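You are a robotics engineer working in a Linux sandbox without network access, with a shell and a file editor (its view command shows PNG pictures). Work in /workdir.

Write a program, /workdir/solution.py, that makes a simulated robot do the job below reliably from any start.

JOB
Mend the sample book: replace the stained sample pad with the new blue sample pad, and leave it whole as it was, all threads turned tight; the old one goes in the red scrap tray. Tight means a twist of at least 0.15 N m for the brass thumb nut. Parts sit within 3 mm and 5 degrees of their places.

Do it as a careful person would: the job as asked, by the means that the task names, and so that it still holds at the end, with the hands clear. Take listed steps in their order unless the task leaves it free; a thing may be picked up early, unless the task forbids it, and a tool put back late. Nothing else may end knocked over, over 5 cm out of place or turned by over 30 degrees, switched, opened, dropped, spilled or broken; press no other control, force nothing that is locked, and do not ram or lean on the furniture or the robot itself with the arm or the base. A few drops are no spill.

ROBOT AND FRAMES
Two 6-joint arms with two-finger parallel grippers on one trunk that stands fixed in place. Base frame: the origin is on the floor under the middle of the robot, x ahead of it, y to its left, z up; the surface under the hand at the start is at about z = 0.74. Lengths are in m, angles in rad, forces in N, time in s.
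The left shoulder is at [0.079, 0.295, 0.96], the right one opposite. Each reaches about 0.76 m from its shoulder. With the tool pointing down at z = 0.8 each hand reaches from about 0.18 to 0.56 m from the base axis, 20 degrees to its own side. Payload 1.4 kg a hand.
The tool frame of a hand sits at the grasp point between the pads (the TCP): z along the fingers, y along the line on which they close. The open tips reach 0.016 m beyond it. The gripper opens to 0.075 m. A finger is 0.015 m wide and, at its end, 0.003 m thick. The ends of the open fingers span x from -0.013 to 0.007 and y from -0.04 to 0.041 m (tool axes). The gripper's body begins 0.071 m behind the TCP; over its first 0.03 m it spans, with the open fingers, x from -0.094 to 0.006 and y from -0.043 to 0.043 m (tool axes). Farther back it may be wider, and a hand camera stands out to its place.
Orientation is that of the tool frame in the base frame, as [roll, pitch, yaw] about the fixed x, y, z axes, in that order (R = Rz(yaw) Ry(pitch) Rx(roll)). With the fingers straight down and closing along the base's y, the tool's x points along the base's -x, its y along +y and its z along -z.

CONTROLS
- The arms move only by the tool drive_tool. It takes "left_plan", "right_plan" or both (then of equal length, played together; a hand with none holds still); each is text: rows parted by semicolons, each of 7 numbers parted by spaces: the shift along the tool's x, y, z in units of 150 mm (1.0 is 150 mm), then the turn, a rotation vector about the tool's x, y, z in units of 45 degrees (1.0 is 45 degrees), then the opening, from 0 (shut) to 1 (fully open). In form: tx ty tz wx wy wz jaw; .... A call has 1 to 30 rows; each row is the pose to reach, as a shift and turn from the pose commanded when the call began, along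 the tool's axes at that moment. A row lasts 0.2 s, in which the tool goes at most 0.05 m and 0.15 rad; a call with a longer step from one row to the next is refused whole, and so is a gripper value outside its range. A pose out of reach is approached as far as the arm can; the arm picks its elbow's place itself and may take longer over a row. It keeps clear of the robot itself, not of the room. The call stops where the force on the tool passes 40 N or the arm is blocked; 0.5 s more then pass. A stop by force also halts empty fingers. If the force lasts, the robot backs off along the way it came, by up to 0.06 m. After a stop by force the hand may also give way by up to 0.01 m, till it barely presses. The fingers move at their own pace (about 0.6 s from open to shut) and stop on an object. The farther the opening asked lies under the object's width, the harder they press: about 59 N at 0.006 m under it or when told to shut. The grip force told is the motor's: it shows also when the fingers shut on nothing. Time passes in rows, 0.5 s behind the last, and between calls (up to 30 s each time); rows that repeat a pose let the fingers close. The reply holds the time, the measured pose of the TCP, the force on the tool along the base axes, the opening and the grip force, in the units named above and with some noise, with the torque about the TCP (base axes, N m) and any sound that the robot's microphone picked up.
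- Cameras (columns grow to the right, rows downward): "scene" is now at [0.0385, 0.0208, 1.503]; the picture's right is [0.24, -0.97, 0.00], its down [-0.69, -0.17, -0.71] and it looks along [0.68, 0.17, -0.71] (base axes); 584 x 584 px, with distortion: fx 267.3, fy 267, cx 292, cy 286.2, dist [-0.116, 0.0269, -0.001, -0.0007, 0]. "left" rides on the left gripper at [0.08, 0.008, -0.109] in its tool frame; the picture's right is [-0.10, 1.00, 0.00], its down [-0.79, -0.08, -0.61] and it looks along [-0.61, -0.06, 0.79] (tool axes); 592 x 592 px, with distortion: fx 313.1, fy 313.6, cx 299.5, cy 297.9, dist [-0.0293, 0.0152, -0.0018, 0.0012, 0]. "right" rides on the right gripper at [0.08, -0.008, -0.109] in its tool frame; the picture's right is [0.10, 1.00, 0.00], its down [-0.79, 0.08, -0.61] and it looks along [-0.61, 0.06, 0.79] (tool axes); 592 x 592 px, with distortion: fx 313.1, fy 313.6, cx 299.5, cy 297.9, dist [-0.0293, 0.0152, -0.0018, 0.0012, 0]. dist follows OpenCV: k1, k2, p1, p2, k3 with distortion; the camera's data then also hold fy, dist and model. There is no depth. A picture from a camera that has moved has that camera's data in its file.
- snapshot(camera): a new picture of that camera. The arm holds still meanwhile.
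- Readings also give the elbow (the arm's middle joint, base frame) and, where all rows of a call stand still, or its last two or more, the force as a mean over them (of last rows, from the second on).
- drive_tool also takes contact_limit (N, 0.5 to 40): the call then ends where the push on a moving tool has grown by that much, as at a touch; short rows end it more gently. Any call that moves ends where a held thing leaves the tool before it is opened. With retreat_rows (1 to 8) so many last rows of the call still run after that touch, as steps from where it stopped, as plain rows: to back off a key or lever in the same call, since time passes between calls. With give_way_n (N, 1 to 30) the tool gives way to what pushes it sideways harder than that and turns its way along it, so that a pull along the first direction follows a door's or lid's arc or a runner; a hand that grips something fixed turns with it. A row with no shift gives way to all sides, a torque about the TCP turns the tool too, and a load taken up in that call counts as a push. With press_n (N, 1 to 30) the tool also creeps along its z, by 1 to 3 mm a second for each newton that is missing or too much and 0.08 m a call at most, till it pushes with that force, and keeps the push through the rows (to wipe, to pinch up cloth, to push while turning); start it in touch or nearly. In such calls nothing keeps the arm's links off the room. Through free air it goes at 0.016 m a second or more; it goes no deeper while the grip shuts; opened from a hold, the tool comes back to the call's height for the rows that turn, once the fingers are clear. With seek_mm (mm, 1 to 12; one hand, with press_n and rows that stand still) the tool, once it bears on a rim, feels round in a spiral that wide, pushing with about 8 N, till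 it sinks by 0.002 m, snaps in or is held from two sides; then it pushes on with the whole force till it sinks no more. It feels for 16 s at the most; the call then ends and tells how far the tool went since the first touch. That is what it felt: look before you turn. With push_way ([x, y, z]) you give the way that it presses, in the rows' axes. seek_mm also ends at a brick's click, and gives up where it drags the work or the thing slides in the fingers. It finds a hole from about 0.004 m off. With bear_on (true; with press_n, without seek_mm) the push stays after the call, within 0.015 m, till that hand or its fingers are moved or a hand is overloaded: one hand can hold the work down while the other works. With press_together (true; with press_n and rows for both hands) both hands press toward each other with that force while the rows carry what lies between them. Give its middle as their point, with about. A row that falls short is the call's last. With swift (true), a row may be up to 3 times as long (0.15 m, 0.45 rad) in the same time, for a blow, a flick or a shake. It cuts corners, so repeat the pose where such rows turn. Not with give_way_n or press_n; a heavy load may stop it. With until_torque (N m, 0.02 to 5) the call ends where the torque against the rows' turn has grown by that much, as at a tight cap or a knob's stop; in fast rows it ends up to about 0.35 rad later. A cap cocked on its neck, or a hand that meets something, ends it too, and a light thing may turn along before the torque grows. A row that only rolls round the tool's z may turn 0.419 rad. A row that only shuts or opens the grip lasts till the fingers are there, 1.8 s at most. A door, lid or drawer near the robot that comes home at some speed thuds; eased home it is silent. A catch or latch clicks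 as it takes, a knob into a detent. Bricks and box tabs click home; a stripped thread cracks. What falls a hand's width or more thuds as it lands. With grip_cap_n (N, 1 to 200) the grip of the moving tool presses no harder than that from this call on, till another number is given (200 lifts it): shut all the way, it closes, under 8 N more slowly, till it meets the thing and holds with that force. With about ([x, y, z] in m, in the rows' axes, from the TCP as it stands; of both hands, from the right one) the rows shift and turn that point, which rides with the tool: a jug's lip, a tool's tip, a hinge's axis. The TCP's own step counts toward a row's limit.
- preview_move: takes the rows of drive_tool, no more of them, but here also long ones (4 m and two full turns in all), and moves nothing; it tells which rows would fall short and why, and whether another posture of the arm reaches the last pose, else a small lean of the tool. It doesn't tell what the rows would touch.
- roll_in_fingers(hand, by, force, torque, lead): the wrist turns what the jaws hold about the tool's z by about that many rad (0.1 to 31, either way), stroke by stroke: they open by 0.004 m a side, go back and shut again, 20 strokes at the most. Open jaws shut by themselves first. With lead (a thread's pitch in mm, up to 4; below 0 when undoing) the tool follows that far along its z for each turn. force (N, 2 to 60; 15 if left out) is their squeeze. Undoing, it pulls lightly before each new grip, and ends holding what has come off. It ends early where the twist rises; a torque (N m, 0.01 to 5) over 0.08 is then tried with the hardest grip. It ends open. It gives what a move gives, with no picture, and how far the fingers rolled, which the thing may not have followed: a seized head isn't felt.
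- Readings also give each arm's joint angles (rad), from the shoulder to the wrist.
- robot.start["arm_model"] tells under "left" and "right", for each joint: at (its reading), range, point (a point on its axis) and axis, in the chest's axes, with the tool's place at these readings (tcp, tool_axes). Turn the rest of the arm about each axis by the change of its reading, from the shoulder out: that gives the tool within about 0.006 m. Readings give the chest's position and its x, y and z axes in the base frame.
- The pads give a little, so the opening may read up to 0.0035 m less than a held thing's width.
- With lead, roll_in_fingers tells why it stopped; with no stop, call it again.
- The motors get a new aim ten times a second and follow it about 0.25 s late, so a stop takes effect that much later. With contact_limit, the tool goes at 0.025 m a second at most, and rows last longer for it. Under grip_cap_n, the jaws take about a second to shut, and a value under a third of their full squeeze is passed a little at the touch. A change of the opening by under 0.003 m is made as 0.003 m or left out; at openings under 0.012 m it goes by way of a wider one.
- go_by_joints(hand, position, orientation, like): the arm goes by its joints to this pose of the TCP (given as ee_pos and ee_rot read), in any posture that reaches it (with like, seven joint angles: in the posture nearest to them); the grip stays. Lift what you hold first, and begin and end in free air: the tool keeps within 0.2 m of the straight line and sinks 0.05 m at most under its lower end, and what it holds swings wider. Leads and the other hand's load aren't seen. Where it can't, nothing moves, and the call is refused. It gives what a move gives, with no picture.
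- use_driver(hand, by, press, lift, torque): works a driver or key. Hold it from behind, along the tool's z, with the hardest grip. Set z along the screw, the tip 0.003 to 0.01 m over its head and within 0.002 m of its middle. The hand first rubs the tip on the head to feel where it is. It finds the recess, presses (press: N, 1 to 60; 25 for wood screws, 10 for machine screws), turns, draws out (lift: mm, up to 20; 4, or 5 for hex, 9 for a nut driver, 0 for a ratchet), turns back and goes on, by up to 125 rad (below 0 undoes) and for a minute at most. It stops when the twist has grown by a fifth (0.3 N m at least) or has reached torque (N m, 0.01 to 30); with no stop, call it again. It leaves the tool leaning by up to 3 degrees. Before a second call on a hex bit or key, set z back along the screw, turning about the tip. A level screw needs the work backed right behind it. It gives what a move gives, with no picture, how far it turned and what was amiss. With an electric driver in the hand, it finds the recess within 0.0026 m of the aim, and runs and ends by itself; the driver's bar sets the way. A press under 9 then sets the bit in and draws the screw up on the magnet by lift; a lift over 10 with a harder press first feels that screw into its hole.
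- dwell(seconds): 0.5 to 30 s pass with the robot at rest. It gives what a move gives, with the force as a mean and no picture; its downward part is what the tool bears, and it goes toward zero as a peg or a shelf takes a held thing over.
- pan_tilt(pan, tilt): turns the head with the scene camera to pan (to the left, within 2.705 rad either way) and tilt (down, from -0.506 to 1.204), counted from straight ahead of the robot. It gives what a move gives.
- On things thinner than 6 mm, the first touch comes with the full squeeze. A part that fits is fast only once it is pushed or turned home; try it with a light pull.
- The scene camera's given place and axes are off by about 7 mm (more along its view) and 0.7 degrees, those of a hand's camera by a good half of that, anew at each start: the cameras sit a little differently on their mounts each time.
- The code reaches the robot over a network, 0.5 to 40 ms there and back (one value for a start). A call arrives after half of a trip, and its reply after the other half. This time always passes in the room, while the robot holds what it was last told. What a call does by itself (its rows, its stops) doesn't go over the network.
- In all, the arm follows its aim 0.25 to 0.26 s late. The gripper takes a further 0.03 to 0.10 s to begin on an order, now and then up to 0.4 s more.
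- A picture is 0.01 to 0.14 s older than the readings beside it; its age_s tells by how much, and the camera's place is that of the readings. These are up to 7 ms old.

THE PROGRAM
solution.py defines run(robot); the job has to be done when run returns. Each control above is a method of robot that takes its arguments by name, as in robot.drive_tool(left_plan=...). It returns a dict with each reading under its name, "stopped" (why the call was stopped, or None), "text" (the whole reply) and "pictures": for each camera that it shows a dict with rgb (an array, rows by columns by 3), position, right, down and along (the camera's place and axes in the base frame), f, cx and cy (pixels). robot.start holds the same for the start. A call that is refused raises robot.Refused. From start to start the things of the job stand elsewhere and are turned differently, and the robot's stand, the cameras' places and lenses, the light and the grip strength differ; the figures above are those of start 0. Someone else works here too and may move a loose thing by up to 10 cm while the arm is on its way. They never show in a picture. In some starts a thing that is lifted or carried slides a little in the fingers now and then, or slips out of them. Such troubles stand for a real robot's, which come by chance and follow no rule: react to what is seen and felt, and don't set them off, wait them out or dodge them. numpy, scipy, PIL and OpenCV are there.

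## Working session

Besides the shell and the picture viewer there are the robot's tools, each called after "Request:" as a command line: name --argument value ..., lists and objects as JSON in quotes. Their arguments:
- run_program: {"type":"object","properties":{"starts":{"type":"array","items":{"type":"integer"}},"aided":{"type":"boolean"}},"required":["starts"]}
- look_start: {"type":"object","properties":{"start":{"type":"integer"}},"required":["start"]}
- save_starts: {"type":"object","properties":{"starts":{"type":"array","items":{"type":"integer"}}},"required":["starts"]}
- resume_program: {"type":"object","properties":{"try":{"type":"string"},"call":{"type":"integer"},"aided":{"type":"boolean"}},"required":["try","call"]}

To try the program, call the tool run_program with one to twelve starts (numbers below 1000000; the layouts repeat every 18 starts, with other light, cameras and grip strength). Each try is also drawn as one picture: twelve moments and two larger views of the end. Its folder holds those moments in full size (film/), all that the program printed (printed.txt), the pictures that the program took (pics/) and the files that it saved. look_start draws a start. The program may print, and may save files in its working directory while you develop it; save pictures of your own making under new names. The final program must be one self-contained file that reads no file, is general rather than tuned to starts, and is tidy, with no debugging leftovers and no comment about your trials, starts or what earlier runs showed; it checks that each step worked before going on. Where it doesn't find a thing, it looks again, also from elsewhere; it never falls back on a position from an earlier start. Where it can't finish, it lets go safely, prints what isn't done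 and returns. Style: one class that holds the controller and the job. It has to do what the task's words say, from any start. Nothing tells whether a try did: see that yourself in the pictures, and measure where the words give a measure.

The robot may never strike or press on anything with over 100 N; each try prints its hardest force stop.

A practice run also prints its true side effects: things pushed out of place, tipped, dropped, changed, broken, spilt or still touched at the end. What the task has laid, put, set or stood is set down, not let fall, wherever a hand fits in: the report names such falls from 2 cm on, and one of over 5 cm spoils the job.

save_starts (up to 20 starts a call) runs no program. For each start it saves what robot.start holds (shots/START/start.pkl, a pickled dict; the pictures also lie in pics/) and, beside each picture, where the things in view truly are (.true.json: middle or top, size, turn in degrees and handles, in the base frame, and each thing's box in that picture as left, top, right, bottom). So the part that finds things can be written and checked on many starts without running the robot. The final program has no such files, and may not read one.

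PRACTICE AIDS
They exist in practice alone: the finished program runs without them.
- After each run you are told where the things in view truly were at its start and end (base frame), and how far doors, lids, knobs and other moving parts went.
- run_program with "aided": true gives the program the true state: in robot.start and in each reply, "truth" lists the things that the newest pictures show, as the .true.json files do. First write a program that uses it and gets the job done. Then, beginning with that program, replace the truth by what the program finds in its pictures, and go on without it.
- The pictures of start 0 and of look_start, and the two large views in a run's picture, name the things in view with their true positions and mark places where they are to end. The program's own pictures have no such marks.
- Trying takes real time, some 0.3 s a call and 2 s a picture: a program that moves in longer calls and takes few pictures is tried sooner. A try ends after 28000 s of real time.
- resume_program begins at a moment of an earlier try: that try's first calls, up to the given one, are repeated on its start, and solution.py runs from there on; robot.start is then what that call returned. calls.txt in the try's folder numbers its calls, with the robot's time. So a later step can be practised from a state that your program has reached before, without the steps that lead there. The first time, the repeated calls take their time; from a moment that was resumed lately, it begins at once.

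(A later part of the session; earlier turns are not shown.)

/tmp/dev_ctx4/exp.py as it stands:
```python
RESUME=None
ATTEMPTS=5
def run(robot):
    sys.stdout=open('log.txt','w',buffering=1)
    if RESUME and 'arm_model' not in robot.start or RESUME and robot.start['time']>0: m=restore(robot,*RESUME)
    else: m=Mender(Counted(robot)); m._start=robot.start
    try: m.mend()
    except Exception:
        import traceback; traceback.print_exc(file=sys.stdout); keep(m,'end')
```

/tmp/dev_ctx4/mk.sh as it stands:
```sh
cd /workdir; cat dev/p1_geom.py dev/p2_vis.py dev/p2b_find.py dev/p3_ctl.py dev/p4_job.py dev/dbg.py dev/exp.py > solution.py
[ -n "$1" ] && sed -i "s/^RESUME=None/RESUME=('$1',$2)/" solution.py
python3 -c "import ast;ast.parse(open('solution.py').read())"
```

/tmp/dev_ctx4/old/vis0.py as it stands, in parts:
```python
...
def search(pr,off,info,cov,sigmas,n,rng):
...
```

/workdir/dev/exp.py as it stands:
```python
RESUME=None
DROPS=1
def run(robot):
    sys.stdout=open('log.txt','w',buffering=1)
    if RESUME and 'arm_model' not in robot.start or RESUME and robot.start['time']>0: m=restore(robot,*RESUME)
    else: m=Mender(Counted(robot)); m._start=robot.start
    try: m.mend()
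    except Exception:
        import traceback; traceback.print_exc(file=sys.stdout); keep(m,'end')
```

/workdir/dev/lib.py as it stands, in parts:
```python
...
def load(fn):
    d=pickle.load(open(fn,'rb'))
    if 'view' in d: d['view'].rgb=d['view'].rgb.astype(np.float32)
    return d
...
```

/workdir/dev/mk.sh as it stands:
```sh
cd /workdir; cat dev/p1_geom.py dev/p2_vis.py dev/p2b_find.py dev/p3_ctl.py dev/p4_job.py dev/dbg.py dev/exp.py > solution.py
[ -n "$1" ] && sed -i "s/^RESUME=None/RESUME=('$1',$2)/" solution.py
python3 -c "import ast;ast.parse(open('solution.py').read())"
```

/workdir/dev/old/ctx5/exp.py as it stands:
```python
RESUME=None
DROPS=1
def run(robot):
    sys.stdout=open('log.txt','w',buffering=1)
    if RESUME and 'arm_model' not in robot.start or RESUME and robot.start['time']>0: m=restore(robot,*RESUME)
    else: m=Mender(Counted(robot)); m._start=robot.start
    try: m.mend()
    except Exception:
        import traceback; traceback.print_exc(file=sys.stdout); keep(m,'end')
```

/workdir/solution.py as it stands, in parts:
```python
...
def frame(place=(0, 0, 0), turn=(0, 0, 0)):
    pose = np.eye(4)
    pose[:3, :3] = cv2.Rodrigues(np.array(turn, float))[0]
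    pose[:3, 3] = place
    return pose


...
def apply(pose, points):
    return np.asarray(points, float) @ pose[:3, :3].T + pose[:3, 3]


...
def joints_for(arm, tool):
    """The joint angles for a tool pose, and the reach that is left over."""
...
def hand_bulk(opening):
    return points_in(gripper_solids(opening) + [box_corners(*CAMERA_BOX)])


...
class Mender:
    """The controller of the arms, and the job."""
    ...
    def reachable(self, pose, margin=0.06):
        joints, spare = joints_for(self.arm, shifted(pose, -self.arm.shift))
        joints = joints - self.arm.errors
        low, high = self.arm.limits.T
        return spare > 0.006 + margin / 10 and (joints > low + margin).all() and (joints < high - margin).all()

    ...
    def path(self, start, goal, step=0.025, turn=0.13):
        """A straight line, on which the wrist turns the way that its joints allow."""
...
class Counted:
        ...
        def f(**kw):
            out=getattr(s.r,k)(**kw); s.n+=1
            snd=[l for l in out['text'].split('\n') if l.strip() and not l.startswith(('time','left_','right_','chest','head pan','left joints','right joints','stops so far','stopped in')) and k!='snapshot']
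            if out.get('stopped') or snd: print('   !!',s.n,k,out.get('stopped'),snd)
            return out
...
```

```bash
cd /workdir; ls runs/030_start0; python3 -c "
import pickle
d=pickle.load(open('runs/030_start0/probe.pkl','rb'))
print(type(d),len(d)); 
print(d[0] if isinstance(d,list) else list(d)[:5])
print(d[1] if isinstance(d,list) else '')
"; tail -40 solution.py
```

```text
calls.txt
film
film.png
lag.txt
log.txt
pics
printed.txt
probe.pkl
solution.py
<class 'list'> 120
(0.4, 0, 0.02, -0.5, [array([[-0.80830707, -0.38941834, -0.44158016,  0.40069257],
       [-0.34174675,  0.92106099, -0.1866971 ,  0.44398479],
       [ 0.47942554,  0.        , -0.87758256,  0.76      ],
       [ 0.        ,  0.        ,  0.        ,  1.        ]]), array([[-0.80830707, -0.38941834, -0.44158016,  0.39148196],
       [-0.34174675,  0.92106099, -0.1866971 ,  0.4400906 ],
       [ 0.47942554,  0.        , -0.87758256,  0.76      ],
       [ 0.        ,  0.        ,  0.        ,  1.        ]]), array([[-0.80830707, -0.38941834, -0.44158016,  0.38227135],
       [-0.34174675,  0.92106099, -0.1866971 ,  0.43619642],
       [ 0.47942554,  0.        , -0.87758256,  0.76      ],
       [ 0.        ,  0.        ,  0.        ,  1.        ]]), array([[-0.80830707, -0.38941834, -0.44158016,  0.37306074],
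       [-0.34174675,  0.92106099, -0.1866971 ,  0.43230224],
       [ 0.47942554,  0.        , -0.87758256,  0.76      ],
       [ 0.        ,  0.        ,  0.        ,  1.        ]]), array([[-0.80830707, -0.38941834, -0.44158016,  0.36385013],
       [-0.34174675,  0.92106099, -0.1866971 ,  0.42840805],
       [ 0.47942554,  0.        , -0.87758256,  0.76      ],
       [ 0.        ,  0.        ,  0.        ,  1.        ]]), array([[-0.80830707, -0.38941834, -0.44158016,  0.35463952],
       [-0.34174675,  0.92106099, -0.1866971 ,  0.42451387],
       [ 0.47942554,  0.        , -0.87758256,  0.76      ],
       [ 0.        ,  0.        ,  0.        ,  1.        ]]), array([[-0.80830707, -0.38941834, -0.44158016,  0.34542891],
       [-0.34174675,  0.92106099, -0.1866971 ,  0.42061969],
       [ 0.47942554,  0.        , -0.87758256,  0.76      ],
       [ 0.        ,  0.        ,  0.        ,  1.        ]]), array([[-0.80830707, -0.38941834, -0.44158016,  0.3362183 ],
       [-0.34174675,  0.92106099, -0.1866971 ,  0.4167255 ],
       [ 0.47942554,  0.        , -0.87758256,  0.76      ],
       [ 0.        ,  0.        ,  0.        ,  1.        ]]), array([[-0.80830707, -0.38941834, -0.44158016,  0.32700769],
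       [-0.34174675,  0.92106099, -0.1866971 ,  0.41283132],
       [ 0.47942554,  0.        , -0.87758256,  0.76      ],
       [ 0.        ,  0.        ,  0.        ,  1.        ]]), array([[-0.80830707, -0.38941834, -0.44158016,  0.31779708],
       [-0.34174675,  0.92106099, -0.1866971 ,  0.40893714],
       [ 0.47942554,  0.        , -0.87758256,  0.76      ],
       [ 0.        ,  0.        ,  0.        ,  1.        ]]), array([[-0.80830707, -0.38941834, -0.44158016,  0.30858647],
       [-0.34174675,  0.92106099, -0.1866971 ,  0.40504295],
       [ 0.47942554,  0.        , -0.87758256,  0.76      ],
       [ 0.        ,  0.        ,  0.        ,  1.        ]]), array([[-0.80830707, -0.38941834, -0.44158016,  0.29937586],
       [-0.34174675,  0.92106099, -0.1866971 ,  0.40114877],
       [ 0.47942554,  0.        , -0.87758256,  0.76      ],
       [ 0.        ,  0.        ,  0.        ,  1.        ]]), array([[-0.80830707, -0.38941834, -0.44158016,  0.29016525],
       [-0.34174675,  0.92106099, -0.1866971 ,  0.39725459],
       [ 0.47942554,  0.        , -0.87758256,  0.76      ],
       [ 0.        ,  0.        ,  0.        ,  1.        ]]), array([[-0.80830707, -0.38941834, -0.44158016,  0.28095464],
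       [-0.34174675,  0.92106099, -0.1866971 ,  0.3933604 ],
       [ 0.47942554,  0.        , -0.87758256,  0.76      ],
       [ 0.        ,  0.        ,  0.        ,  1.        ]]), array([[-0.80830707, -0.38941834, -0.44158016,  0.27174403],
       [-0.34174675,  0.92106099, -0.1866971 ,  0.38946622],
       [ 0.47942554,  0.        , -0.87758256,  0.76      ],
       [ 0.        ,  0.        ,  0.        ,  1.        ]]), array([[-0.80830707, -0.38941834, -0.44158016,  0.26253342],
       [-0.34174675,  0.92106099, -0.1866971 ,  0.38557204],
       [ 0.47942554,  0.        , -0.87758256,  0.76      ],
       [ 0.        ,  0.        ,  0.        ,  1.        ]]), array([[-0.80830707, -0.38941834, -0.44158016,  0.25332281],
       [-0.34174675,  0.92106099, -0.1866971 ,  0.38167785],
       [ 0.47942554,  0.        , -0.87758256,  0.76      ],
       [ 0.        ,  0.        ,  0.        ,  1.        ]]), array([[-0.80830707, -0.38941834, -0.44158016,  0.2441122 ],
       [-0.34174675,  0.92106099, -0.1866971 ,  0.37778367],
       [ 0.47942554,  0.        , -0.87758256,  0.76      ],
       [ 0.        ,  0.        ,  0.        ,  1.        ]]), array([[-0.80830707, -0.38941834, -0.44158016,  0.23490159],
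       [-0.34174675,  0.92106099, -0.1866971 ,  0.37388949],
       [ 0.47942554,  0.        , -0.87758256,  0.76      ],
       [ 0.        ,  0.        ,  0.        ,  1.        ]]), array([[-0.80830707, -0.38941834, -0.44158016,  0.22569098],
       [-0.34174675,  0.92106099, -0.1866971 ,  0.3699953 ],
       [ 0.47942554,  0.        , -0.87758256,  0.76      ],
       [ 0.        ,  0.        ,  0.        ,  1.        ]]), array([[-0.80830707, -0.38941834, -0.44158016,  0.21648037],
       [-0.34174675,  0.92106099, -0.1866971 ,  0.36610112],
       [ 0.47942554,  0.        , -0.87758256,  0.76      ],
       [ 0.        ,  0.        ,  0.        ,  1.        ]]), array([[-0.80830707, -0.38941834, -0.44158016,  0.20726976],
       [-0.34174675,  0.92106099, -0.1866971 ,  0.36220693],
       [ 0.47942554,  0.        , -0.87758256,  0.76      ],
       [ 0.        ,  0.        ,  0.        ,  1.        ]]), array([[-0.80830707, -0.38941834, -0.44158016,  0.19805915],
       [-0.34174675,  0.92106099, -0.1866971 ,  0.35831275],
       [ 0.47942554,  0.        , -0.87758256,  0.76      ],
       [ 0.        ,  0.        ,  0.        ,  1.        ]]), array([[-0.80830707, -0.38941834, -0.44158016,  0.18884854],
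       [-0.34174675,  0.92106099, -0.1866971 ,  0.35441857],
       [ 0.47942554,  0.        , -0.87758256,  0.76      ],
       [ 0.        ,  0.        ,  0.        ,  1.        ]]), array([[-0.80830707, -0.38941834, -0.44158016,  0.17963793],
       [-0.34174675,  0.92106099, -0.1866971 ,  0.35052438],
       [ 0.47942554,  0.        , -0.87758256,  0.76      ],
       [ 0.        ,  0.        ,  0.        ,  1.        ]]), array([[-0.80830707, -0.38941834, -0.44158016,  0.17042732],
       [-0.34174675,  0.92106099, -0.1866971 ,  0.3466302 ],
       [ 0.47942554,  0.        , -0.87758256,  0.76      ],
       [ 0.        ,  0.        ,  0.        ,  1.        ]]), array([[-0.80830707, -0.38941834, -0.44158016,  0.16121671],
       [-0.34174675,  0.92106099, -0.1866971 ,  0.34273602],
       [ 0.47942554,  0.        , -0.87758256,  0.76      ],
       [ 0.        ,  0.        ,  0.        ,  1.        ]]), array([[-0.80830707, -0.38941834, -0.44158016,  0.1520061 ],
       [-0.34174675,  0.92106099, -0.1866971 ,  0.33884183],
       [ 0.47942554,  0.        , -0.87758256,  0.76      ],
       [ 0.        ,  0.        ,  0.        ,  1.        ]])], 'left hand would fall short: row 1, 26, 27, 28 (row 1: joint 4 at its end (1 is at the shoulder); short by 0.008 m and 0.017 rad; no clear posture reaches the last pose from here; it does with the tool turned by [-0.209, 0.489, 0.0] rad about the base axes)')
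(0.4, 0, 0.02, 0, [array([[-9.21060994e-01, -3.89418342e-01,  1.12797440e-16,
         4.00692568e-01],
       [-3.89418342e-01,  9.21060994e-01,  4.76899926e-17,
         4.43984787e-01],
       [-1.22464680e-16,  0.00000000e+00, -1.00000000e+00,
         7.60000000e-01],
       [ 0.00000000e+00,  0.00000000e+00,  0.00000000e+00,
         1.00000000e+00]]), array([[-9.21060994e-01, -3.89418342e-01,  1.12797440e-16,
         3.91481958e-01],
       [-3.89418342e-01,  9.21060994e-01,  4.76899926e-17,
         4.40090603e-01],
       [-1.22464680e-16,  0.00000000e+00, -1.00000000e+00,
         7.60000000e-01],
       [ 0.00000000e+00,  0.00000000e+00,  0.00000000e+00,
         1.00000000e+00]]), array([[-9.21060994e-01, -3.89418342e-01,  1.12797440e-16,
         3.82271348e-01],
       [-3.89418342e-01,  9.21060994e-01,  4.76899926e-17,
         4.36196420e-01],
       [-1.22464680e-16,  0.00000000e+00, -1.00000000e+00,
         7.60000000e-01],
       [ 0.00000000e+00,  0.00000000e+00,  0.00000000e+00,
         1.00000000e+00]]), array([[-9.21060994e-01, -3.89418342e-01,  1.12797440e-16,
         3.73060738e-01],
       [-3.89418342e-01,  9.21060994e-01,  4.76899926e-17,
         4.32302236e-01],
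       [-1.22464680e-16,  0.00000000e+00, -1.00000000e+00,
         7.60000000e-01],
       [ 0.00000000e+00,  0.00000000e+00,  0.00000000e+00,
         1.00000000e+00]]), array([[-9.21060994e-01, -3.89418342e-01,  1.12797440e-16,
         3.63850128e-01],
       [-3.89418342e-01,  9.21060994e-01,  4.76899926e-17,
         4.28408053e-01],
       [-1.22464680e-16,  0.00000000e+00, -1.00000000e+00,
         7.60000000e-01],
       [ 0.00000000e+00,  0.00000000e+00,  0.00000000e+00,
         1.00000000e+00]]), array([[-9.21060994e-01, -3.89418342e-01,  1.12797440e-16,
         3.54639518e-01],
       [-3.89418342e-01,  9.21060994e-01,  4.76899926e-17,
         4.24513870e-01],
       [-1.22464680e-16,  0.00000000e+00, -1.00000000e+00,
         7.60000000e-01],
       [ 0.00000000e+00,  0.00000000e+00,  0.00000000e+00,
         1.00000000e+00]]), array([[-9.21060994e-01, -3.89418342e-01,  1.12797440e-16,
         3.45428908e-01],
       [-3.89418342e-01,  9.21060994e-01,  4.76899926e-17,
         4.20619686e-01],
       [-1.22464680e-16,  0.00000000e+00, -1.00000000e+00,
         7.60000000e-01],
       [ 0.00000000e+00,  0.00000000e+00,  0.00000000e+00,
         1.00000000e+00]]), array([[-9.21060994e-01, -3.89418342e-01,  1.12797440e-16,
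         3.36218298e-01],
       [-3.89418342e-01,  9.21060994e-01,  4.76899926e-17,
         4.16725503e-01],
       [-1.22464680e-16,  0.00000000e+00, -1.00000000e+00,
         7.60000000e-01],
       [ 0.00000000e+00,  0.00000000e+00,  0.00000000e+00,
         1.00000000e+00]]), array([[-9.21060994e-01, -3.89418342e-01,  1.12797440e-16,
         3.27007688e-01],
       [-3.89418342e-01,  9.21060994e-01,  4.76899926e-17,
         4.12831319e-01],
       [-1.22464680e-16,  0.00000000e+00, -1.00000000e+00,
         7.60000000e-01],
       [ 0.00000000e+00,  0.00000000e+00,  0.00000000e+00,
         1.00000000e+00]]), array([[-9.21060994e-01, -3.89418342e-01,  1.12797440e-16,
         3.17797078e-01],
       [-3.89418342e-01,  9.21060994e-01,  4.76899926e-17,
         4.08937136e-01],
       [-1.22464680e-16,  0.00000000e+00, -1.00000000e+00,
         7.60000000e-01],
       [ 0.00000000e+00,  0.00000000e+00,  0.00000000e+00,
         1.00000000e+00]]), array([[-9.21060994e-01, -3.89418342e-01,  1.12797440e-16,
         3.08586468e-01],
       [-3.89418342e-01,  9.21060994e-01,  4.76899926e-17,
         4.05042952e-01],
       [-1.22464680e-16,  0.00000000e+00, -1.00000000e+00,
         7.60000000e-01],
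       [ 0.00000000e+00,  0.00000000e+00,  0.00000000e+00,
         1.00000000e+00]]), array([[-9.21060994e-01, -3.89418342e-01,  1.12797440e-16,
         2.99375858e-01],
       [-3.89418342e-01,  9.21060994e-01,  4.76899926e-17,
         4.01148769e-01],
       [-1.22464680e-16,  0.00000000e+00, -1.00000000e+00,
         7.60000000e-01],
       [ 0.00000000e+00,  0.00000000e+00,  0.00000000e+00,
         1.00000000e+00]]), array([[-9.21060994e-01, -3.89418342e-01,  1.12797440e-16,
         2.90165249e-01],
       [-3.89418342e-01,  9.21060994e-01,  4.76899926e-17,
         3.97254586e-01],
       [-1.22464680e-16,  0.00000000e+00, -1.00000000e+00,
         7.60000000e-01],
       [ 0.00000000e+00,  0.00000000e+00,  0.00000000e+00,
         1.00000000e+00]]), array([[-9.21060994e-01, -3.89418342e-01,  1.12797440e-16,
         2.80954639e-01],
       [-3.89418342e-01,  9.21060994e-01,  4.76899926e-17,
         3.93360402e-01],
       [-1.22464680e-16,  0.00000000e+00, -1.00000000e+00,
         7.60000000e-01],
       [ 0.00000000e+00,  0.00000000e+00,  0.00000000e+00,
         1.00000000e+00]]), array([[-9.21060994e-01, -3.89418342e-01,  1.12797440e-16,
         2.71744029e-01],
       [-3.89418342e-01,  9.21060994e-01,  4.76899926e-17,
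         3.89466219e-01],
       [-1.22464680e-16,  0.00000000e+00, -1.00000000e+00,
         7.60000000e-01],
       [ 0.00000000e+00,  0.00000000e+00,  0.00000000e+00,
         1.00000000e+00]]), array([[-9.21060994e-01, -3.89418342e-01,  1.12797440e-16,
         2.62533419e-01],
       [-3.89418342e-01,  9.21060994e-01,  4.76899926e-17,
         3.85572035e-01],
       [-1.22464680e-16,  0.00000000e+00, -1.00000000e+00,
         7.60000000e-01],
       [ 0.00000000e+00,  0.00000000e+00,  0.00000000e+00,
         1.00000000e+00]]), array([[-9.21060994e-01, -3.89418342e-01,  1.12797440e-16,
         2.53322809e-01],
       [-3.89418342e-01,  9.21060994e-01,  4.76899926e-17,
         3.81677852e-01],
       [-1.22464680e-16,  0.00000000e+00, -1.00000000e+00,
         7.60000000e-01],
       [ 0.00000000e+00,  0.00000000e+00,  0.00000000e+00,
         1.00000000e+00]]), array([[-9.21060994e-01, -3.89418342e-01,  1.12797440e-16,
         2.44112199e-01],
       [-3.89418342e-01,  9.21060994e-01,  4.76899926e-17,
         3.77783668e-01],
       [-1.22464680e-16,  0.00000000e+00, -1.00000000e+00,
         7.60000000e-01],
       [ 0.00000000e+00,  0.00000000e+00,  0.00000000e+00,
         1.00000000e+00]]), array([[-9.21060994e-01, -3.89418342e-01,  1.12797440e-16,
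         2.34901589e-01],
       [-3.89418342e-01,  9.21060994e-01,  4.76899926e-17,
         3.73889485e-01],
       [-1.22464680e-16,  0.00000000e+00, -1.00000000e+00,
         7.60000000e-01],
       [ 0.00000000e+00,  0.00000000e+00,  0.00000000e+00,
         1.00000000e+00]]), array([[-9.21060994e-01, -3.89418342e-01,  1.12797440e-16,
         2.25690979e-01],
       [-3.89418342e-01,  9.21060994e-01,  4.76899926e-17,
         3.69995302e-01],
       [-1.22464680e-16,  0.00000000e+00, -1.00000000e+00,
         7.60000000e-01],
       [ 0.00000000e+00,  0.00000000e+00,  0.00000000e+00,
         1.00000000e+00]]), array([[-9.21060994e-01, -3.89418342e-01,  1.12797440e-16,
         2.16480369e-01],
       [-3.89418342e-01,  9.21060994e-01,  4.76899926e-17,
         3.66101118e-01],
       [-1.22464680e-16,  0.00000000e+00, -1.00000000e+00,
         7.60000000e-01],
       [ 0.00000000e+00,  0.00000000e+00,  0.00000000e+00,
         1.00000000e+00]]), array([[-9.21060994e-01, -3.89418342e-01,  1.12797440e-16,
         2.07269759e-01],
       [-3.89418342e-01,  9.21060994e-01,  4.76899926e-17,
         3.62206935e-01],
       [-1.22464680e-16,  0.00000000e+00, -1.00000000e+00,
         7.60000000e-01],
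       [ 0.00000000e+00,  0.00000000e+00,  0.00000000e+00,
         1.00000000e+00]]), array([[-9.21060994e-01, -3.89418342e-01,  1.12797440e-16,
         1.98059149e-01],
       [-3.89418342e-01,  9.21060994e-01,  4.76899926e-17,
         3.58312751e-01],
       [-1.22464680e-16,  0.00000000e+00, -1.00000000e+00,
         7.60000000e-01],
       [ 0.00000000e+00,  0.00000000e+00,  0.00000000e+00,
         1.00000000e+00]]), array([[-9.21060994e-01, -3.89418342e-01,  1.12797440e-16,
         1.88848539e-01],
       [-3.89418342e-01,  9.21060994e-01,  4.76899926e-17,
         3.54418568e-01],
       [-1.22464680e-16,  0.00000000e+00, -1.00000000e+00,
         7.60000000e-01],
       [ 0.00000000e+00,  0.00000000e+00,  0.00000000e+00,
         1.00000000e+00]]), array([[-9.21060994e-01, -3.89418342e-01,  1.12797440e-16,
         1.79637929e-01],
       [-3.89418342e-01,  9.21060994e-01,  4.76899926e-17,
         3.50524385e-01],
       [-1.22464680e-16,  0.00000000e+00, -1.00000000e+00,
         7.60000000e-01],
       [ 0.00000000e+00,  0.00000000e+00,  0.00000000e+00,
         1.00000000e+00]]), array([[-9.21060994e-01, -3.89418342e-01,  1.12797440e-16,
         1.70427319e-01],
       [-3.89418342e-01,  9.21060994e-01,  4.76899926e-17,
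         3.46630201e-01],
       [-1.22464680e-16,  0.00000000e+00, -1.00000000e+00,
         7.60000000e-01],
       [ 0.00000000e+00,  0.00000000e+00,  0.00000000e+00,
         1.00000000e+00]]), array([[-9.21060994e-01, -3.89418342e-01,  1.12797440e-16,
         1.61216709e-01],
       [-3.89418342e-01,  9.21060994e-01,  4.76899926e-17,
         3.42736018e-01],
       [-1.22464680e-16,  0.00000000e+00, -1.00000000e+00,
         7.60000000e-01],
       [ 0.00000000e+00,  0.00000000e+00,  0.00000000e+00,
         1.00000000e+00]]), array([[-9.21060994e-01, -3.89418342e-01,  1.12797440e-16,
         1.52006099e-01],
       [-3.89418342e-01,  9.21060994e-01,  4.76899926e-17,
         3.38841834e-01],
       [-1.22464680e-16,  0.00000000e+00, -1.00000000e+00,
         7.60000000e-01],
       [ 0.00000000e+00,  0.00000000e+00,  0.00000000e+00,
         1.00000000e+00]])], "left hand would fall short: row 24, 25, 26, 27, 28 (row 24: the arm would meet the robot's body; short by 0.012 m and 0.0 rad; no clear posture reaches the last pose from here)")
def keep_views(m,thing,views):
    _kv[0]+=1; key={'first nut':'brass','second nut':'brass','cover':'front'}.get(thing.name,thing.name[:4])
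    T=[t for t in m.state.get('truth',[]) if t['name'].startswith(key) and 'centre' in t]
    print('      solid%d truth'%_kv[0],[([round(c*1e3) for c in t['centre']],t['yaw'],t['tilt']) for t in T])
    pickle.dump(dict(views=[Record(**{**vars(v),'rgb':None,'hidden':cv2.imencode('.png',v.hidden)[1]}) for v in [m.without_twins(v,thing) for v in views]],name=thing.name,size=thing.size,patches=[tuple(p) for p in thing.patches],pose=thing.pose,inland=m.inland,truth=T),open(f'solid{_kv[0]}.pkl','wb'))
DROPS=0; _rng=np.random.default_rng(); _left={}
_carry=Mender.carry
def carry(m,goal):
    """practice: let the load fall somewhere on the way"""
    key=(m.held.name,_stage[0]); _left.setdefault(key,DROPS)
    if _left[key]<=0: return _carry(m,goal)
    real=m.drive
    def fake(path,**o):
        del m.drive
        h=np.array([(p@m.load)[2,3]-TABLE for p in path]); step=norm(np.diff([p[:3,3] for p in [m.arm.aim]+path],axis=0),axis=1)
        w=(h>0.028)*step
        if w.sum()<0.02: return real(path,**o)
        _left[key]-=1; k=_rng.choice(len(path),p=w/w.sum()); thing=m.held; load=m.load; k0=max(0,k-3)
        if k0: real(path[:k0])
        m.held=None; m.arm.jaw=min(OPEN,2*thing.size[1]+.012)
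        real(path[k0:k+2]); print('DROP',thing.name,((m.hand()@load)[:3,3]*1e3).round(),'book',(apply(inv(m.book.pose),(m.hand()@load)[:3,3])*1e3).round())
        m.arm.jaw=0; real([m.arm.aim]); m.held=thing; m.check_load(); raise Setback('practice drop was caught again')
    m.drive=fake
    return _carry(m,goal)
Mender.carry=carry
RESUME=None
def run(robot):
    import re
    sys.stdout=open('log.txt','w',buffering=1)
    m=Mender(robot); m.robot=Counted(robot)
    for m.arm in (m.right,m.left): m.park()
    arm=m.arm; out=[]
    for b,side,h,p in product((0.4,0,-0.4,-0.8),(0,-1.5,1.5),(0.02,0.08),(-0.5,0,0.3,0.55,0.8)):
        ds=np.arange(0.37,0.095,-0.01)
        poses=[hand_pose(m.ahead(b,d,h),b+side,p) for d in ds]
        rows=[np.r_[twist(inv(arm.sent)@q)/np.repeat([0.15,np.pi/4],3),0.6] for q in poses]
        t=robot.preview_move(left_plan="; ".join(" ".join(f"{v:.6f}" for v in r) for r in rows))['text']
        out.append((b,side,h,p,poses,t))
        if len(out)<4: print(t)
    pickle.dump(out,open('probe.pkl','wb'))
```

```bash
cd /workdir; sh dev/mk.sh; cat > /tmp/pr.py <<'E'
import sys,pickle,re; sys.path.insert(0,'/workdir')
import os; os.chdir('/tmp')
from solution import *
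st=pickle.load(open('/workdir/shots/0/start.pkl','rb'))
m=Mender(Record(start=st)); arm=m.arm
d=pickle.load(open('/workdir/runs/030_start0/probe.pkl','rb'))
data=[]
for b,side,h,p,poses,t in d:
    g=re.search(r'short: row ([\d, ]+)',t); rows=set(int(x) for x in g[1].replace(',',' ').split()) if g else set()
    for i,q in enumerate(poses):
        if m.reachable(q,0.03): data.append((q,(i+1) in rows,b,side,h,p))
print(len(data),sum(x[1] for x in data))
bulk=hand_bulk(0.045)
def feats(q):
    P=apply(q,bulk); w=apply(q,arm.wrist); j=joints_for(arm,q)[0]
    return P,w,j
F=[feats(x[0]) for x in data]; Y=np.array([x[1] for x in data])
print('wrist',arm.wrist,'link',arm.link,arm.points.round(3))
def p4(j):
    pose=np.eye(4)
    for point,axis,angle in list(zip(arm.points,arm.axes,j-arm.at))[:3]: pose=pose@frame(point,axis*angle)@frame(-point)
    return apply(pose,arm.points[3])
W4=np.array([p4(f[2]) for f in F])
best=[]
for ztop in (0.84,0.86,0.87,0.88,0.89,0.9,0.92,0.95,1.0):
  mx=np.array([np.where(f[0][:,2]<ztop,f[0][:,0],1).min() for f in F])
  for x0 in np.arange(0.1,0.22,0.005):
    for x1 in np.arange(0.1,0.24,0.005):
      pr=(mx<x0)|(W4[:,0]<x1); best.append(((~pr&Y).sum()*3+(pr&~Y).sum(),(~pr&Y).sum(),(pr&~Y).sum(),ztop,round(x0,3),round(x1,3)))
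best.sort(); print(best[:6])
_,_,_,ztop,x0,x1=best[0]
mx=np.array([np.where(f[0][:,2]<ztop,f[0][:,0],1).min() for f in F]); pr=(mx<x0)|(W4[:,0]<x1)
seen=set()
for k in np.where(~pr&Y)[0]:
    if data[k][2:] not in seen: seen.add(data[k][2:]); print('miss',data[k][2:],data[k][0][:3,3].round(3),mx[k].round(3),W4[k].round(3),F[k][1].round(3))
pickle.dump((data,W4),open('/tmp/pr.pkl','wb'))
E
python3 /tmp/pr.py | cut -c1-220 | head -50
```

```text
2860 852
wrist [-0.0439 -0.     -0.1664] link 0.07394614601606582 [[0.06  0.3   0.919]
 [0.079 0.295 0.96 ]
 [0.131 0.281 1.219]
 [0.375 0.216 1.226]
 [0.413 0.206 1.152]
 [0.375 0.216 1.117]]
[(np.int64(250), np.int64(28), np.int64(166), 0.84, np.float64(0.175), np.float64(0.215)), (np.int64(254), np.int64(23), np.int64(185), 0.84, np.float64(0.18), np.float64(0.205)), (np.int64(255), np.int64(15), np.int64(2
miss (0.4, 0, 0.08, 0) [0.207 0.362 0.82 ] 0.188 [0.248 0.379 1.06 ] [0.248 0.379 0.986]
miss (0.4, 1.5, 0.02, 0.55) [0.235 0.374 0.76 ] 0.183 [0.259 0.328 0.998] [0.251 0.327 0.925]
miss (0.4, 1.5, 0.08, 0.3) [0.216 0.366 0.82 ] 0.186 [0.218 0.359 1.066] [0.219 0.359 0.992]
miss (0.4, 1.5, 0.08, 0.55) [0.207 0.362 0.82 ] 0.178 [0.234 0.316 1.058] [0.223 0.315 0.985]
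miss (0, 0, 0.02, 0) [0.2  0.3  0.76] 0.193 [0.244 0.3   1.   ] [0.244 0.3   0.926]
miss (0, 0, 0.08, 0) [0.22 0.3  0.82] 0.213 [0.264 0.3   1.06 ] [0.264 0.3   0.986]
miss (0, -1.5, 0.08, 0.55) [0.22 0.3  0.82] 0.182 [0.226 0.352 1.058] [0.216 0.349 0.985]
miss (0, 1.5, 0.08, -0.5) [0.22 0.3  0.82] 0.178 [0.248 0.432 1.015] [0.228 0.418 0.945]
miss (0, 1.5, 0.08, 0.55) [0.22 0.3  0.82] 0.182 [0.226 0.247 1.058] [0.216 0.251 0.985]
miss (-0.4, 0, 0.08, 0) [0.207 0.238 0.82 ] 0.188 [0.248 0.221 1.06 ] [0.248 0.22  0.986]
miss (-0.4, -1.5, 0.02, 0.55) [0.235 0.226 0.76 ] 0.183 [0.259 0.272 0.998] [0.251 0.273 0.925]
miss (-0.4, -1.5, 0.08, 0.3) [0.216 0.234 0.82 ] 0.186 [0.218 0.241 1.066] [0.219 0.24  0.992]
miss (-0.4, -1.5, 0.08, 0.55) [0.207 0.238 0.82 ] 0.178 [0.234 0.283 1.058] [0.223 0.284 0.985]
miss (-0.8, 0, 0.08, 0) [0.206 0.149 0.82 ] 0.177 [0.237 0.118 1.06 ] [0.237 0.118 0.986]
miss (-0.8, -1.5, 0.02, 0.55) [0.241 0.113 0.76 ] 0.192 [0.278 0.147 0.999] [0.274 0.15  0.925]
miss (-0.8, -1.5, 0.02, 0.8) [0.22  0.135 0.76 ] 0.184 [0.299 0.192 0.978] [0.279 0.201 0.907]
miss (-0.8, -1.5, 0.08, 0.3) [0.22  0.135 0.82 ] 0.184 [0.224 0.141 1.066] [0.225 0.14  0.992]
miss (-0.8, -1.5, 0.08, 0.55) [0.206 0.149 0.82 ] 0.175 [0.245 0.182 1.058] [0.239 0.186 0.985]
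```

```bash
cd /workdir; cat > /tmp/pr2.py <<'E'
import sys,pickle,re; sys.path.insert(0,'/workdir')
import os; os.chdir('/tmp')
from solution import *
st=pickle.load(open('/workdir/shots/0/start.pkl','rb'))
m=Mender(Record(start=st)); arm=m.arm
data,W4=pickle.load(open('/tmp/pr.pkl','rb')); Y=np.array([x[1] for x in data])
J=np.array([joints_for(arm,x[0])[0] for x in data])
print(arm.limits.round(2).tolist())
for k in range(6): print(k,'free',J[~Y,k].min().round(2),J[~Y,k].max().round(2))
cam=np.array([apply(x[0],(0.08,0,-0.125)) for x in data])
last=None
for k,x in enumerate(data):
    if Y[k] and k and not Y[k-1] and data[k-1][2:]==x[2:] and x[2] in (0,-0.8):
        print(x[2:],'J',J[k].round(2)[:5],'cam',cam[k].round(3),'rc',norm(cam[k][:2]-arm.base[:2]).round(3))
E
python3 /tmp/pr2.py | cut -c1-150 | head -70
```

```text
[[-1.18, 1.18], [-1.54, 2.06], [0.03, 3.05], [-1.54, 1.54], [0.03, 3.11], [-2.06, 2.06]]
0 free -0.9 1.14
1 free -0.42 1.24
2 free 0.95 3.0
3 free -0.98 1.48
4 free 0.79 2.36
5 free -2.02 2.02
(0, 0, 0.02, 0) J [-0.    0.16  2.72  0.27  1.57] cam [0.12  0.3   0.885] rc 0.06
(0, 0, 0.02, 0.3) J [-0.    0.2   2.65 -0.    1.57] cam [0.177 0.3   0.856] rc 0.117
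(0, 0, 0.02, 0.55) J [-0.    0.17  2.82 -0.39  1.57] cam [0.176 0.3   0.825] rc 0.116
(0, 0, 0.08, -0.5) J [-0.    0.34  2.38  0.92  1.57] cam [0.16  0.3   0.968] rc 0.1
(0, 0, 0.08, 0) J [-0.   -0.03  2.55  0.62  1.57] cam [0.14  0.3   0.945] rc 0.08
(0, 0, 0.08, 0.3) J [-0.   -0.32  2.76  0.4   1.57] cam [0.117 0.3   0.916] rc 0.057
(0, 0, 0.08, 0.55) J [-0.   -0.49  2.91  0.17  1.57] cam [0.116 0.3   0.885] rc 0.056
(0, 0, 0.08, 0.8) J [-0.   -0.22  2.94 -0.38  1.57] cam [0.174 0.3   0.85 ] rc 0.115
(0, -1.5, 0.02, -0.5) J [0.61 0.49 2.55 0.43 1.95] cam [0.219 0.31  0.908] rc 0.16
(0, -1.5, 0.02, 0) J [0.26 0.11 2.78 0.25 1.57] cam [0.214 0.38  0.885] rc 0.174
(0, -1.5, 0.02, 0.3) J [-0.05  0.05  2.81  0.28  1.27] cam [0.212 0.413 0.856] rc 0.189
(0, -1.5, 0.02, 0.55) J [-0.31  0.14  2.76  0.38  1.04] cam [0.21  0.433 0.825] rc 0.201
(0, -1.5, 0.08, -0.5) J [0.64 0.21 2.55 0.73 1.94] cam [0.209 0.31  0.968] rc 0.15
(0, -1.5, 0.08, 0) J [ 0.28 -0.22  2.71  0.66  1.57] cam [0.204 0.38  0.945] rc 0.165
(0, -1.5, 0.08, 0.3) J [-0.05 -0.29  2.72  0.7   1.27] cam [0.202 0.413 0.916] rc 0.182
(0, -1.5, 0.08, 0.55) J [-0.31 -0.14  2.66  0.77  1.04] cam [0.21  0.433 0.885] rc 0.201
(0, 1.5, 0.02, -0.5) J [-0.61  0.49  2.55  0.43  1.19] cam [0.219 0.29  0.908] rc 0.16
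(0, 1.5, 0.02, 0) J [-0.26  0.11  2.78  0.25  1.57] cam [0.214 0.22  0.885] rc 0.174
(0, 1.5, 0.02, 0.3) J [0.04 0.05 2.81 0.28 1.87] cam [0.212 0.187 0.856] rc 0.189
(0, 1.5, 0.02, 0.55) J [0.31 0.14 2.76 0.38 2.1 ] cam [0.21  0.167 0.825] rc 0.201
(0, 1.5, 0.08, -0.5) J [-0.61  0.23  2.52  0.73  1.19] cam [0.219 0.29  0.968] rc 0.16
(0, 1.5, 0.08, 0) J [-0.28 -0.22  2.71  0.66  1.57] cam [0.204 0.22  0.945] rc 0.165
(0, 1.5, 0.08, 0.3) J [ 0.05 -0.29  2.72  0.7   1.87] cam [0.202 0.187 0.916] rc 0.182
(0, 1.5, 0.08, 0.55) J [ 0.31 -0.14  2.66  0.77  2.1 ] cam [0.21  0.167 0.885] rc 0.201
(-0.8, 0, 0.02, -0.5) J [0.8  0.74 2.03 0.88 1.57] cam [0.185 0.171 0.908] rc 0.18
(-0.8, 0, 0.02, 0) J [0.8  0.35 2.43 0.36 1.57] cam [0.15  0.207 0.885] rc 0.13
(-0.8, 0, 0.02, 0.3) J [0.8  0.33 2.44 0.07 1.57] cam [0.176 0.18  0.856] rc 0.167
(-0.8, 0, 0.02, 0.55) J [ 0.8   0.27  2.65 -0.33  1.57] cam [0.169 0.188 0.825] rc 0.156
(-0.8, 0, 0.02, 0.8) J [ 0.8   0.36  2.84 -0.86  1.57] cam [0.168 0.189 0.79 ] rc 0.155
(-0.8, 0, 0.08, -0.5) J [0.8  0.59 1.96 1.09 1.57] cam [0.192 0.164 0.968] rc 0.19
(-0.8, 0, 0.08, 0) J [0.8  0.15 2.35 0.64 1.57] cam [0.15  0.207 0.945] rc 0.13
(-0.8, 0, 0.08, 0.3) J [ 0.8  -0.09  2.59  0.34  1.57] cam [0.134 0.223 0.916] rc 0.107
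(-0.8, 0, 0.08, 0.55) J [ 0.8  -0.25  2.79  0.05  1.57] cam [0.127 0.231 0.885] rc 0.096
(-0.8, 0, 0.08, 0.8) J [ 0.8  -0.03  2.79 -0.42  1.57] cam [0.168 0.189 0.85 ] rc 0.155
(-0.8, -1.5, 0.02, 0) J [0.94 0.49 2.19 0.46 1.57] cam [0.322 0.144 0.885] rc 0.305
(-0.8, -1.5, 0.02, 0.3) J [0.77 0.4  2.32 0.42 1.27] cam [0.331 0.184 0.856] rc 0.295
(-0.8, -1.5, 0.02, 0.55) J [0.61 0.39 2.37 0.45 1.03] cam [0.33  0.213 0.825] rc 0.284
(-0.8, -1.5, 0.02, 0.8) J [0.42 0.46 2.4  0.58 0.82] cam [0.317 0.243 0.79 ] rc 0.263
(-0.8, -1.5, 0.08, -0.5) J [1.14 0.6  1.89 0.86 2.02] cam [0.29  0.078 0.968] rc 0.319
(-0.8, -1.5, 0.08, 0) J [0.96 0.19 2.3  0.65 1.57] cam [0.294 0.173 0.945] rc 0.267
(-0.8, -1.5, 0.08, 0.3) J [0.77 0.05 2.44 0.64 1.27] cam [0.296 0.219 0.916] rc 0.249
(-0.8, -1.5, 0.08, 0.55) J [0.57 0.04 2.49 0.71 1.03] cam [0.295 0.249 0.885] rc 0.241
(-0.8, 1.5, 0.02, -0.5) J [0.24 0.52 2.48 0.45 1.17] cam [0.177 0.164 0.908] rc 0.18
(-0.8, 1.5, 0.02, 0) J [0.59 0.23 2.62 0.29 1.57] cam [0.138 0.105 0.885] rc 0.21
(-0.8, 1.5, 0.02, 0.3) J [0.82 0.48 2.18 0.47 1.87] cam [0.189 0.004 0.856] rc 0.322
(-0.8, 1.5, 0.02, 0.55) J [0.95 0.57 2.06 0.56 2.12] cam [ 0.188 -0.023  0.825] rc 0.347
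(-0.8, 1.5, 0.02, 0.8) J [1.07 0.66 1.99 0.69 2.35] cam [ 0.179 -0.031  0.79 ] rc 0.351
(-0.8, 1.5, 0.08, -0.5) J [0.26 0.29 2.42 0.73 1.17] cam [0.184 0.157 0.968] rc 0.19
(-0.8, 1.5, 0.08, 0) J [ 0.59 -0.02  2.53  0.62  1.57] cam [0.138 0.105 0.945] rc 0.21
(-0.8, 1.5, 0.08, 0.3) J [ 0.83 -0.03  2.52  0.64  1.87] cam [0.12  0.076 0.916] rc 0.231
(-0.8, 1.5, 0.08, 0.55) J [1.01 0.1  2.42 0.71 2.11] cam [0.118 0.049 0.885] rc 0.258
(-0.8, 1.5, 0.08, 0.8) J [1.07 0.51 1.95 0.89 2.35] cam [ 0.179 -0.031  0.85 ] rc 0.351
```

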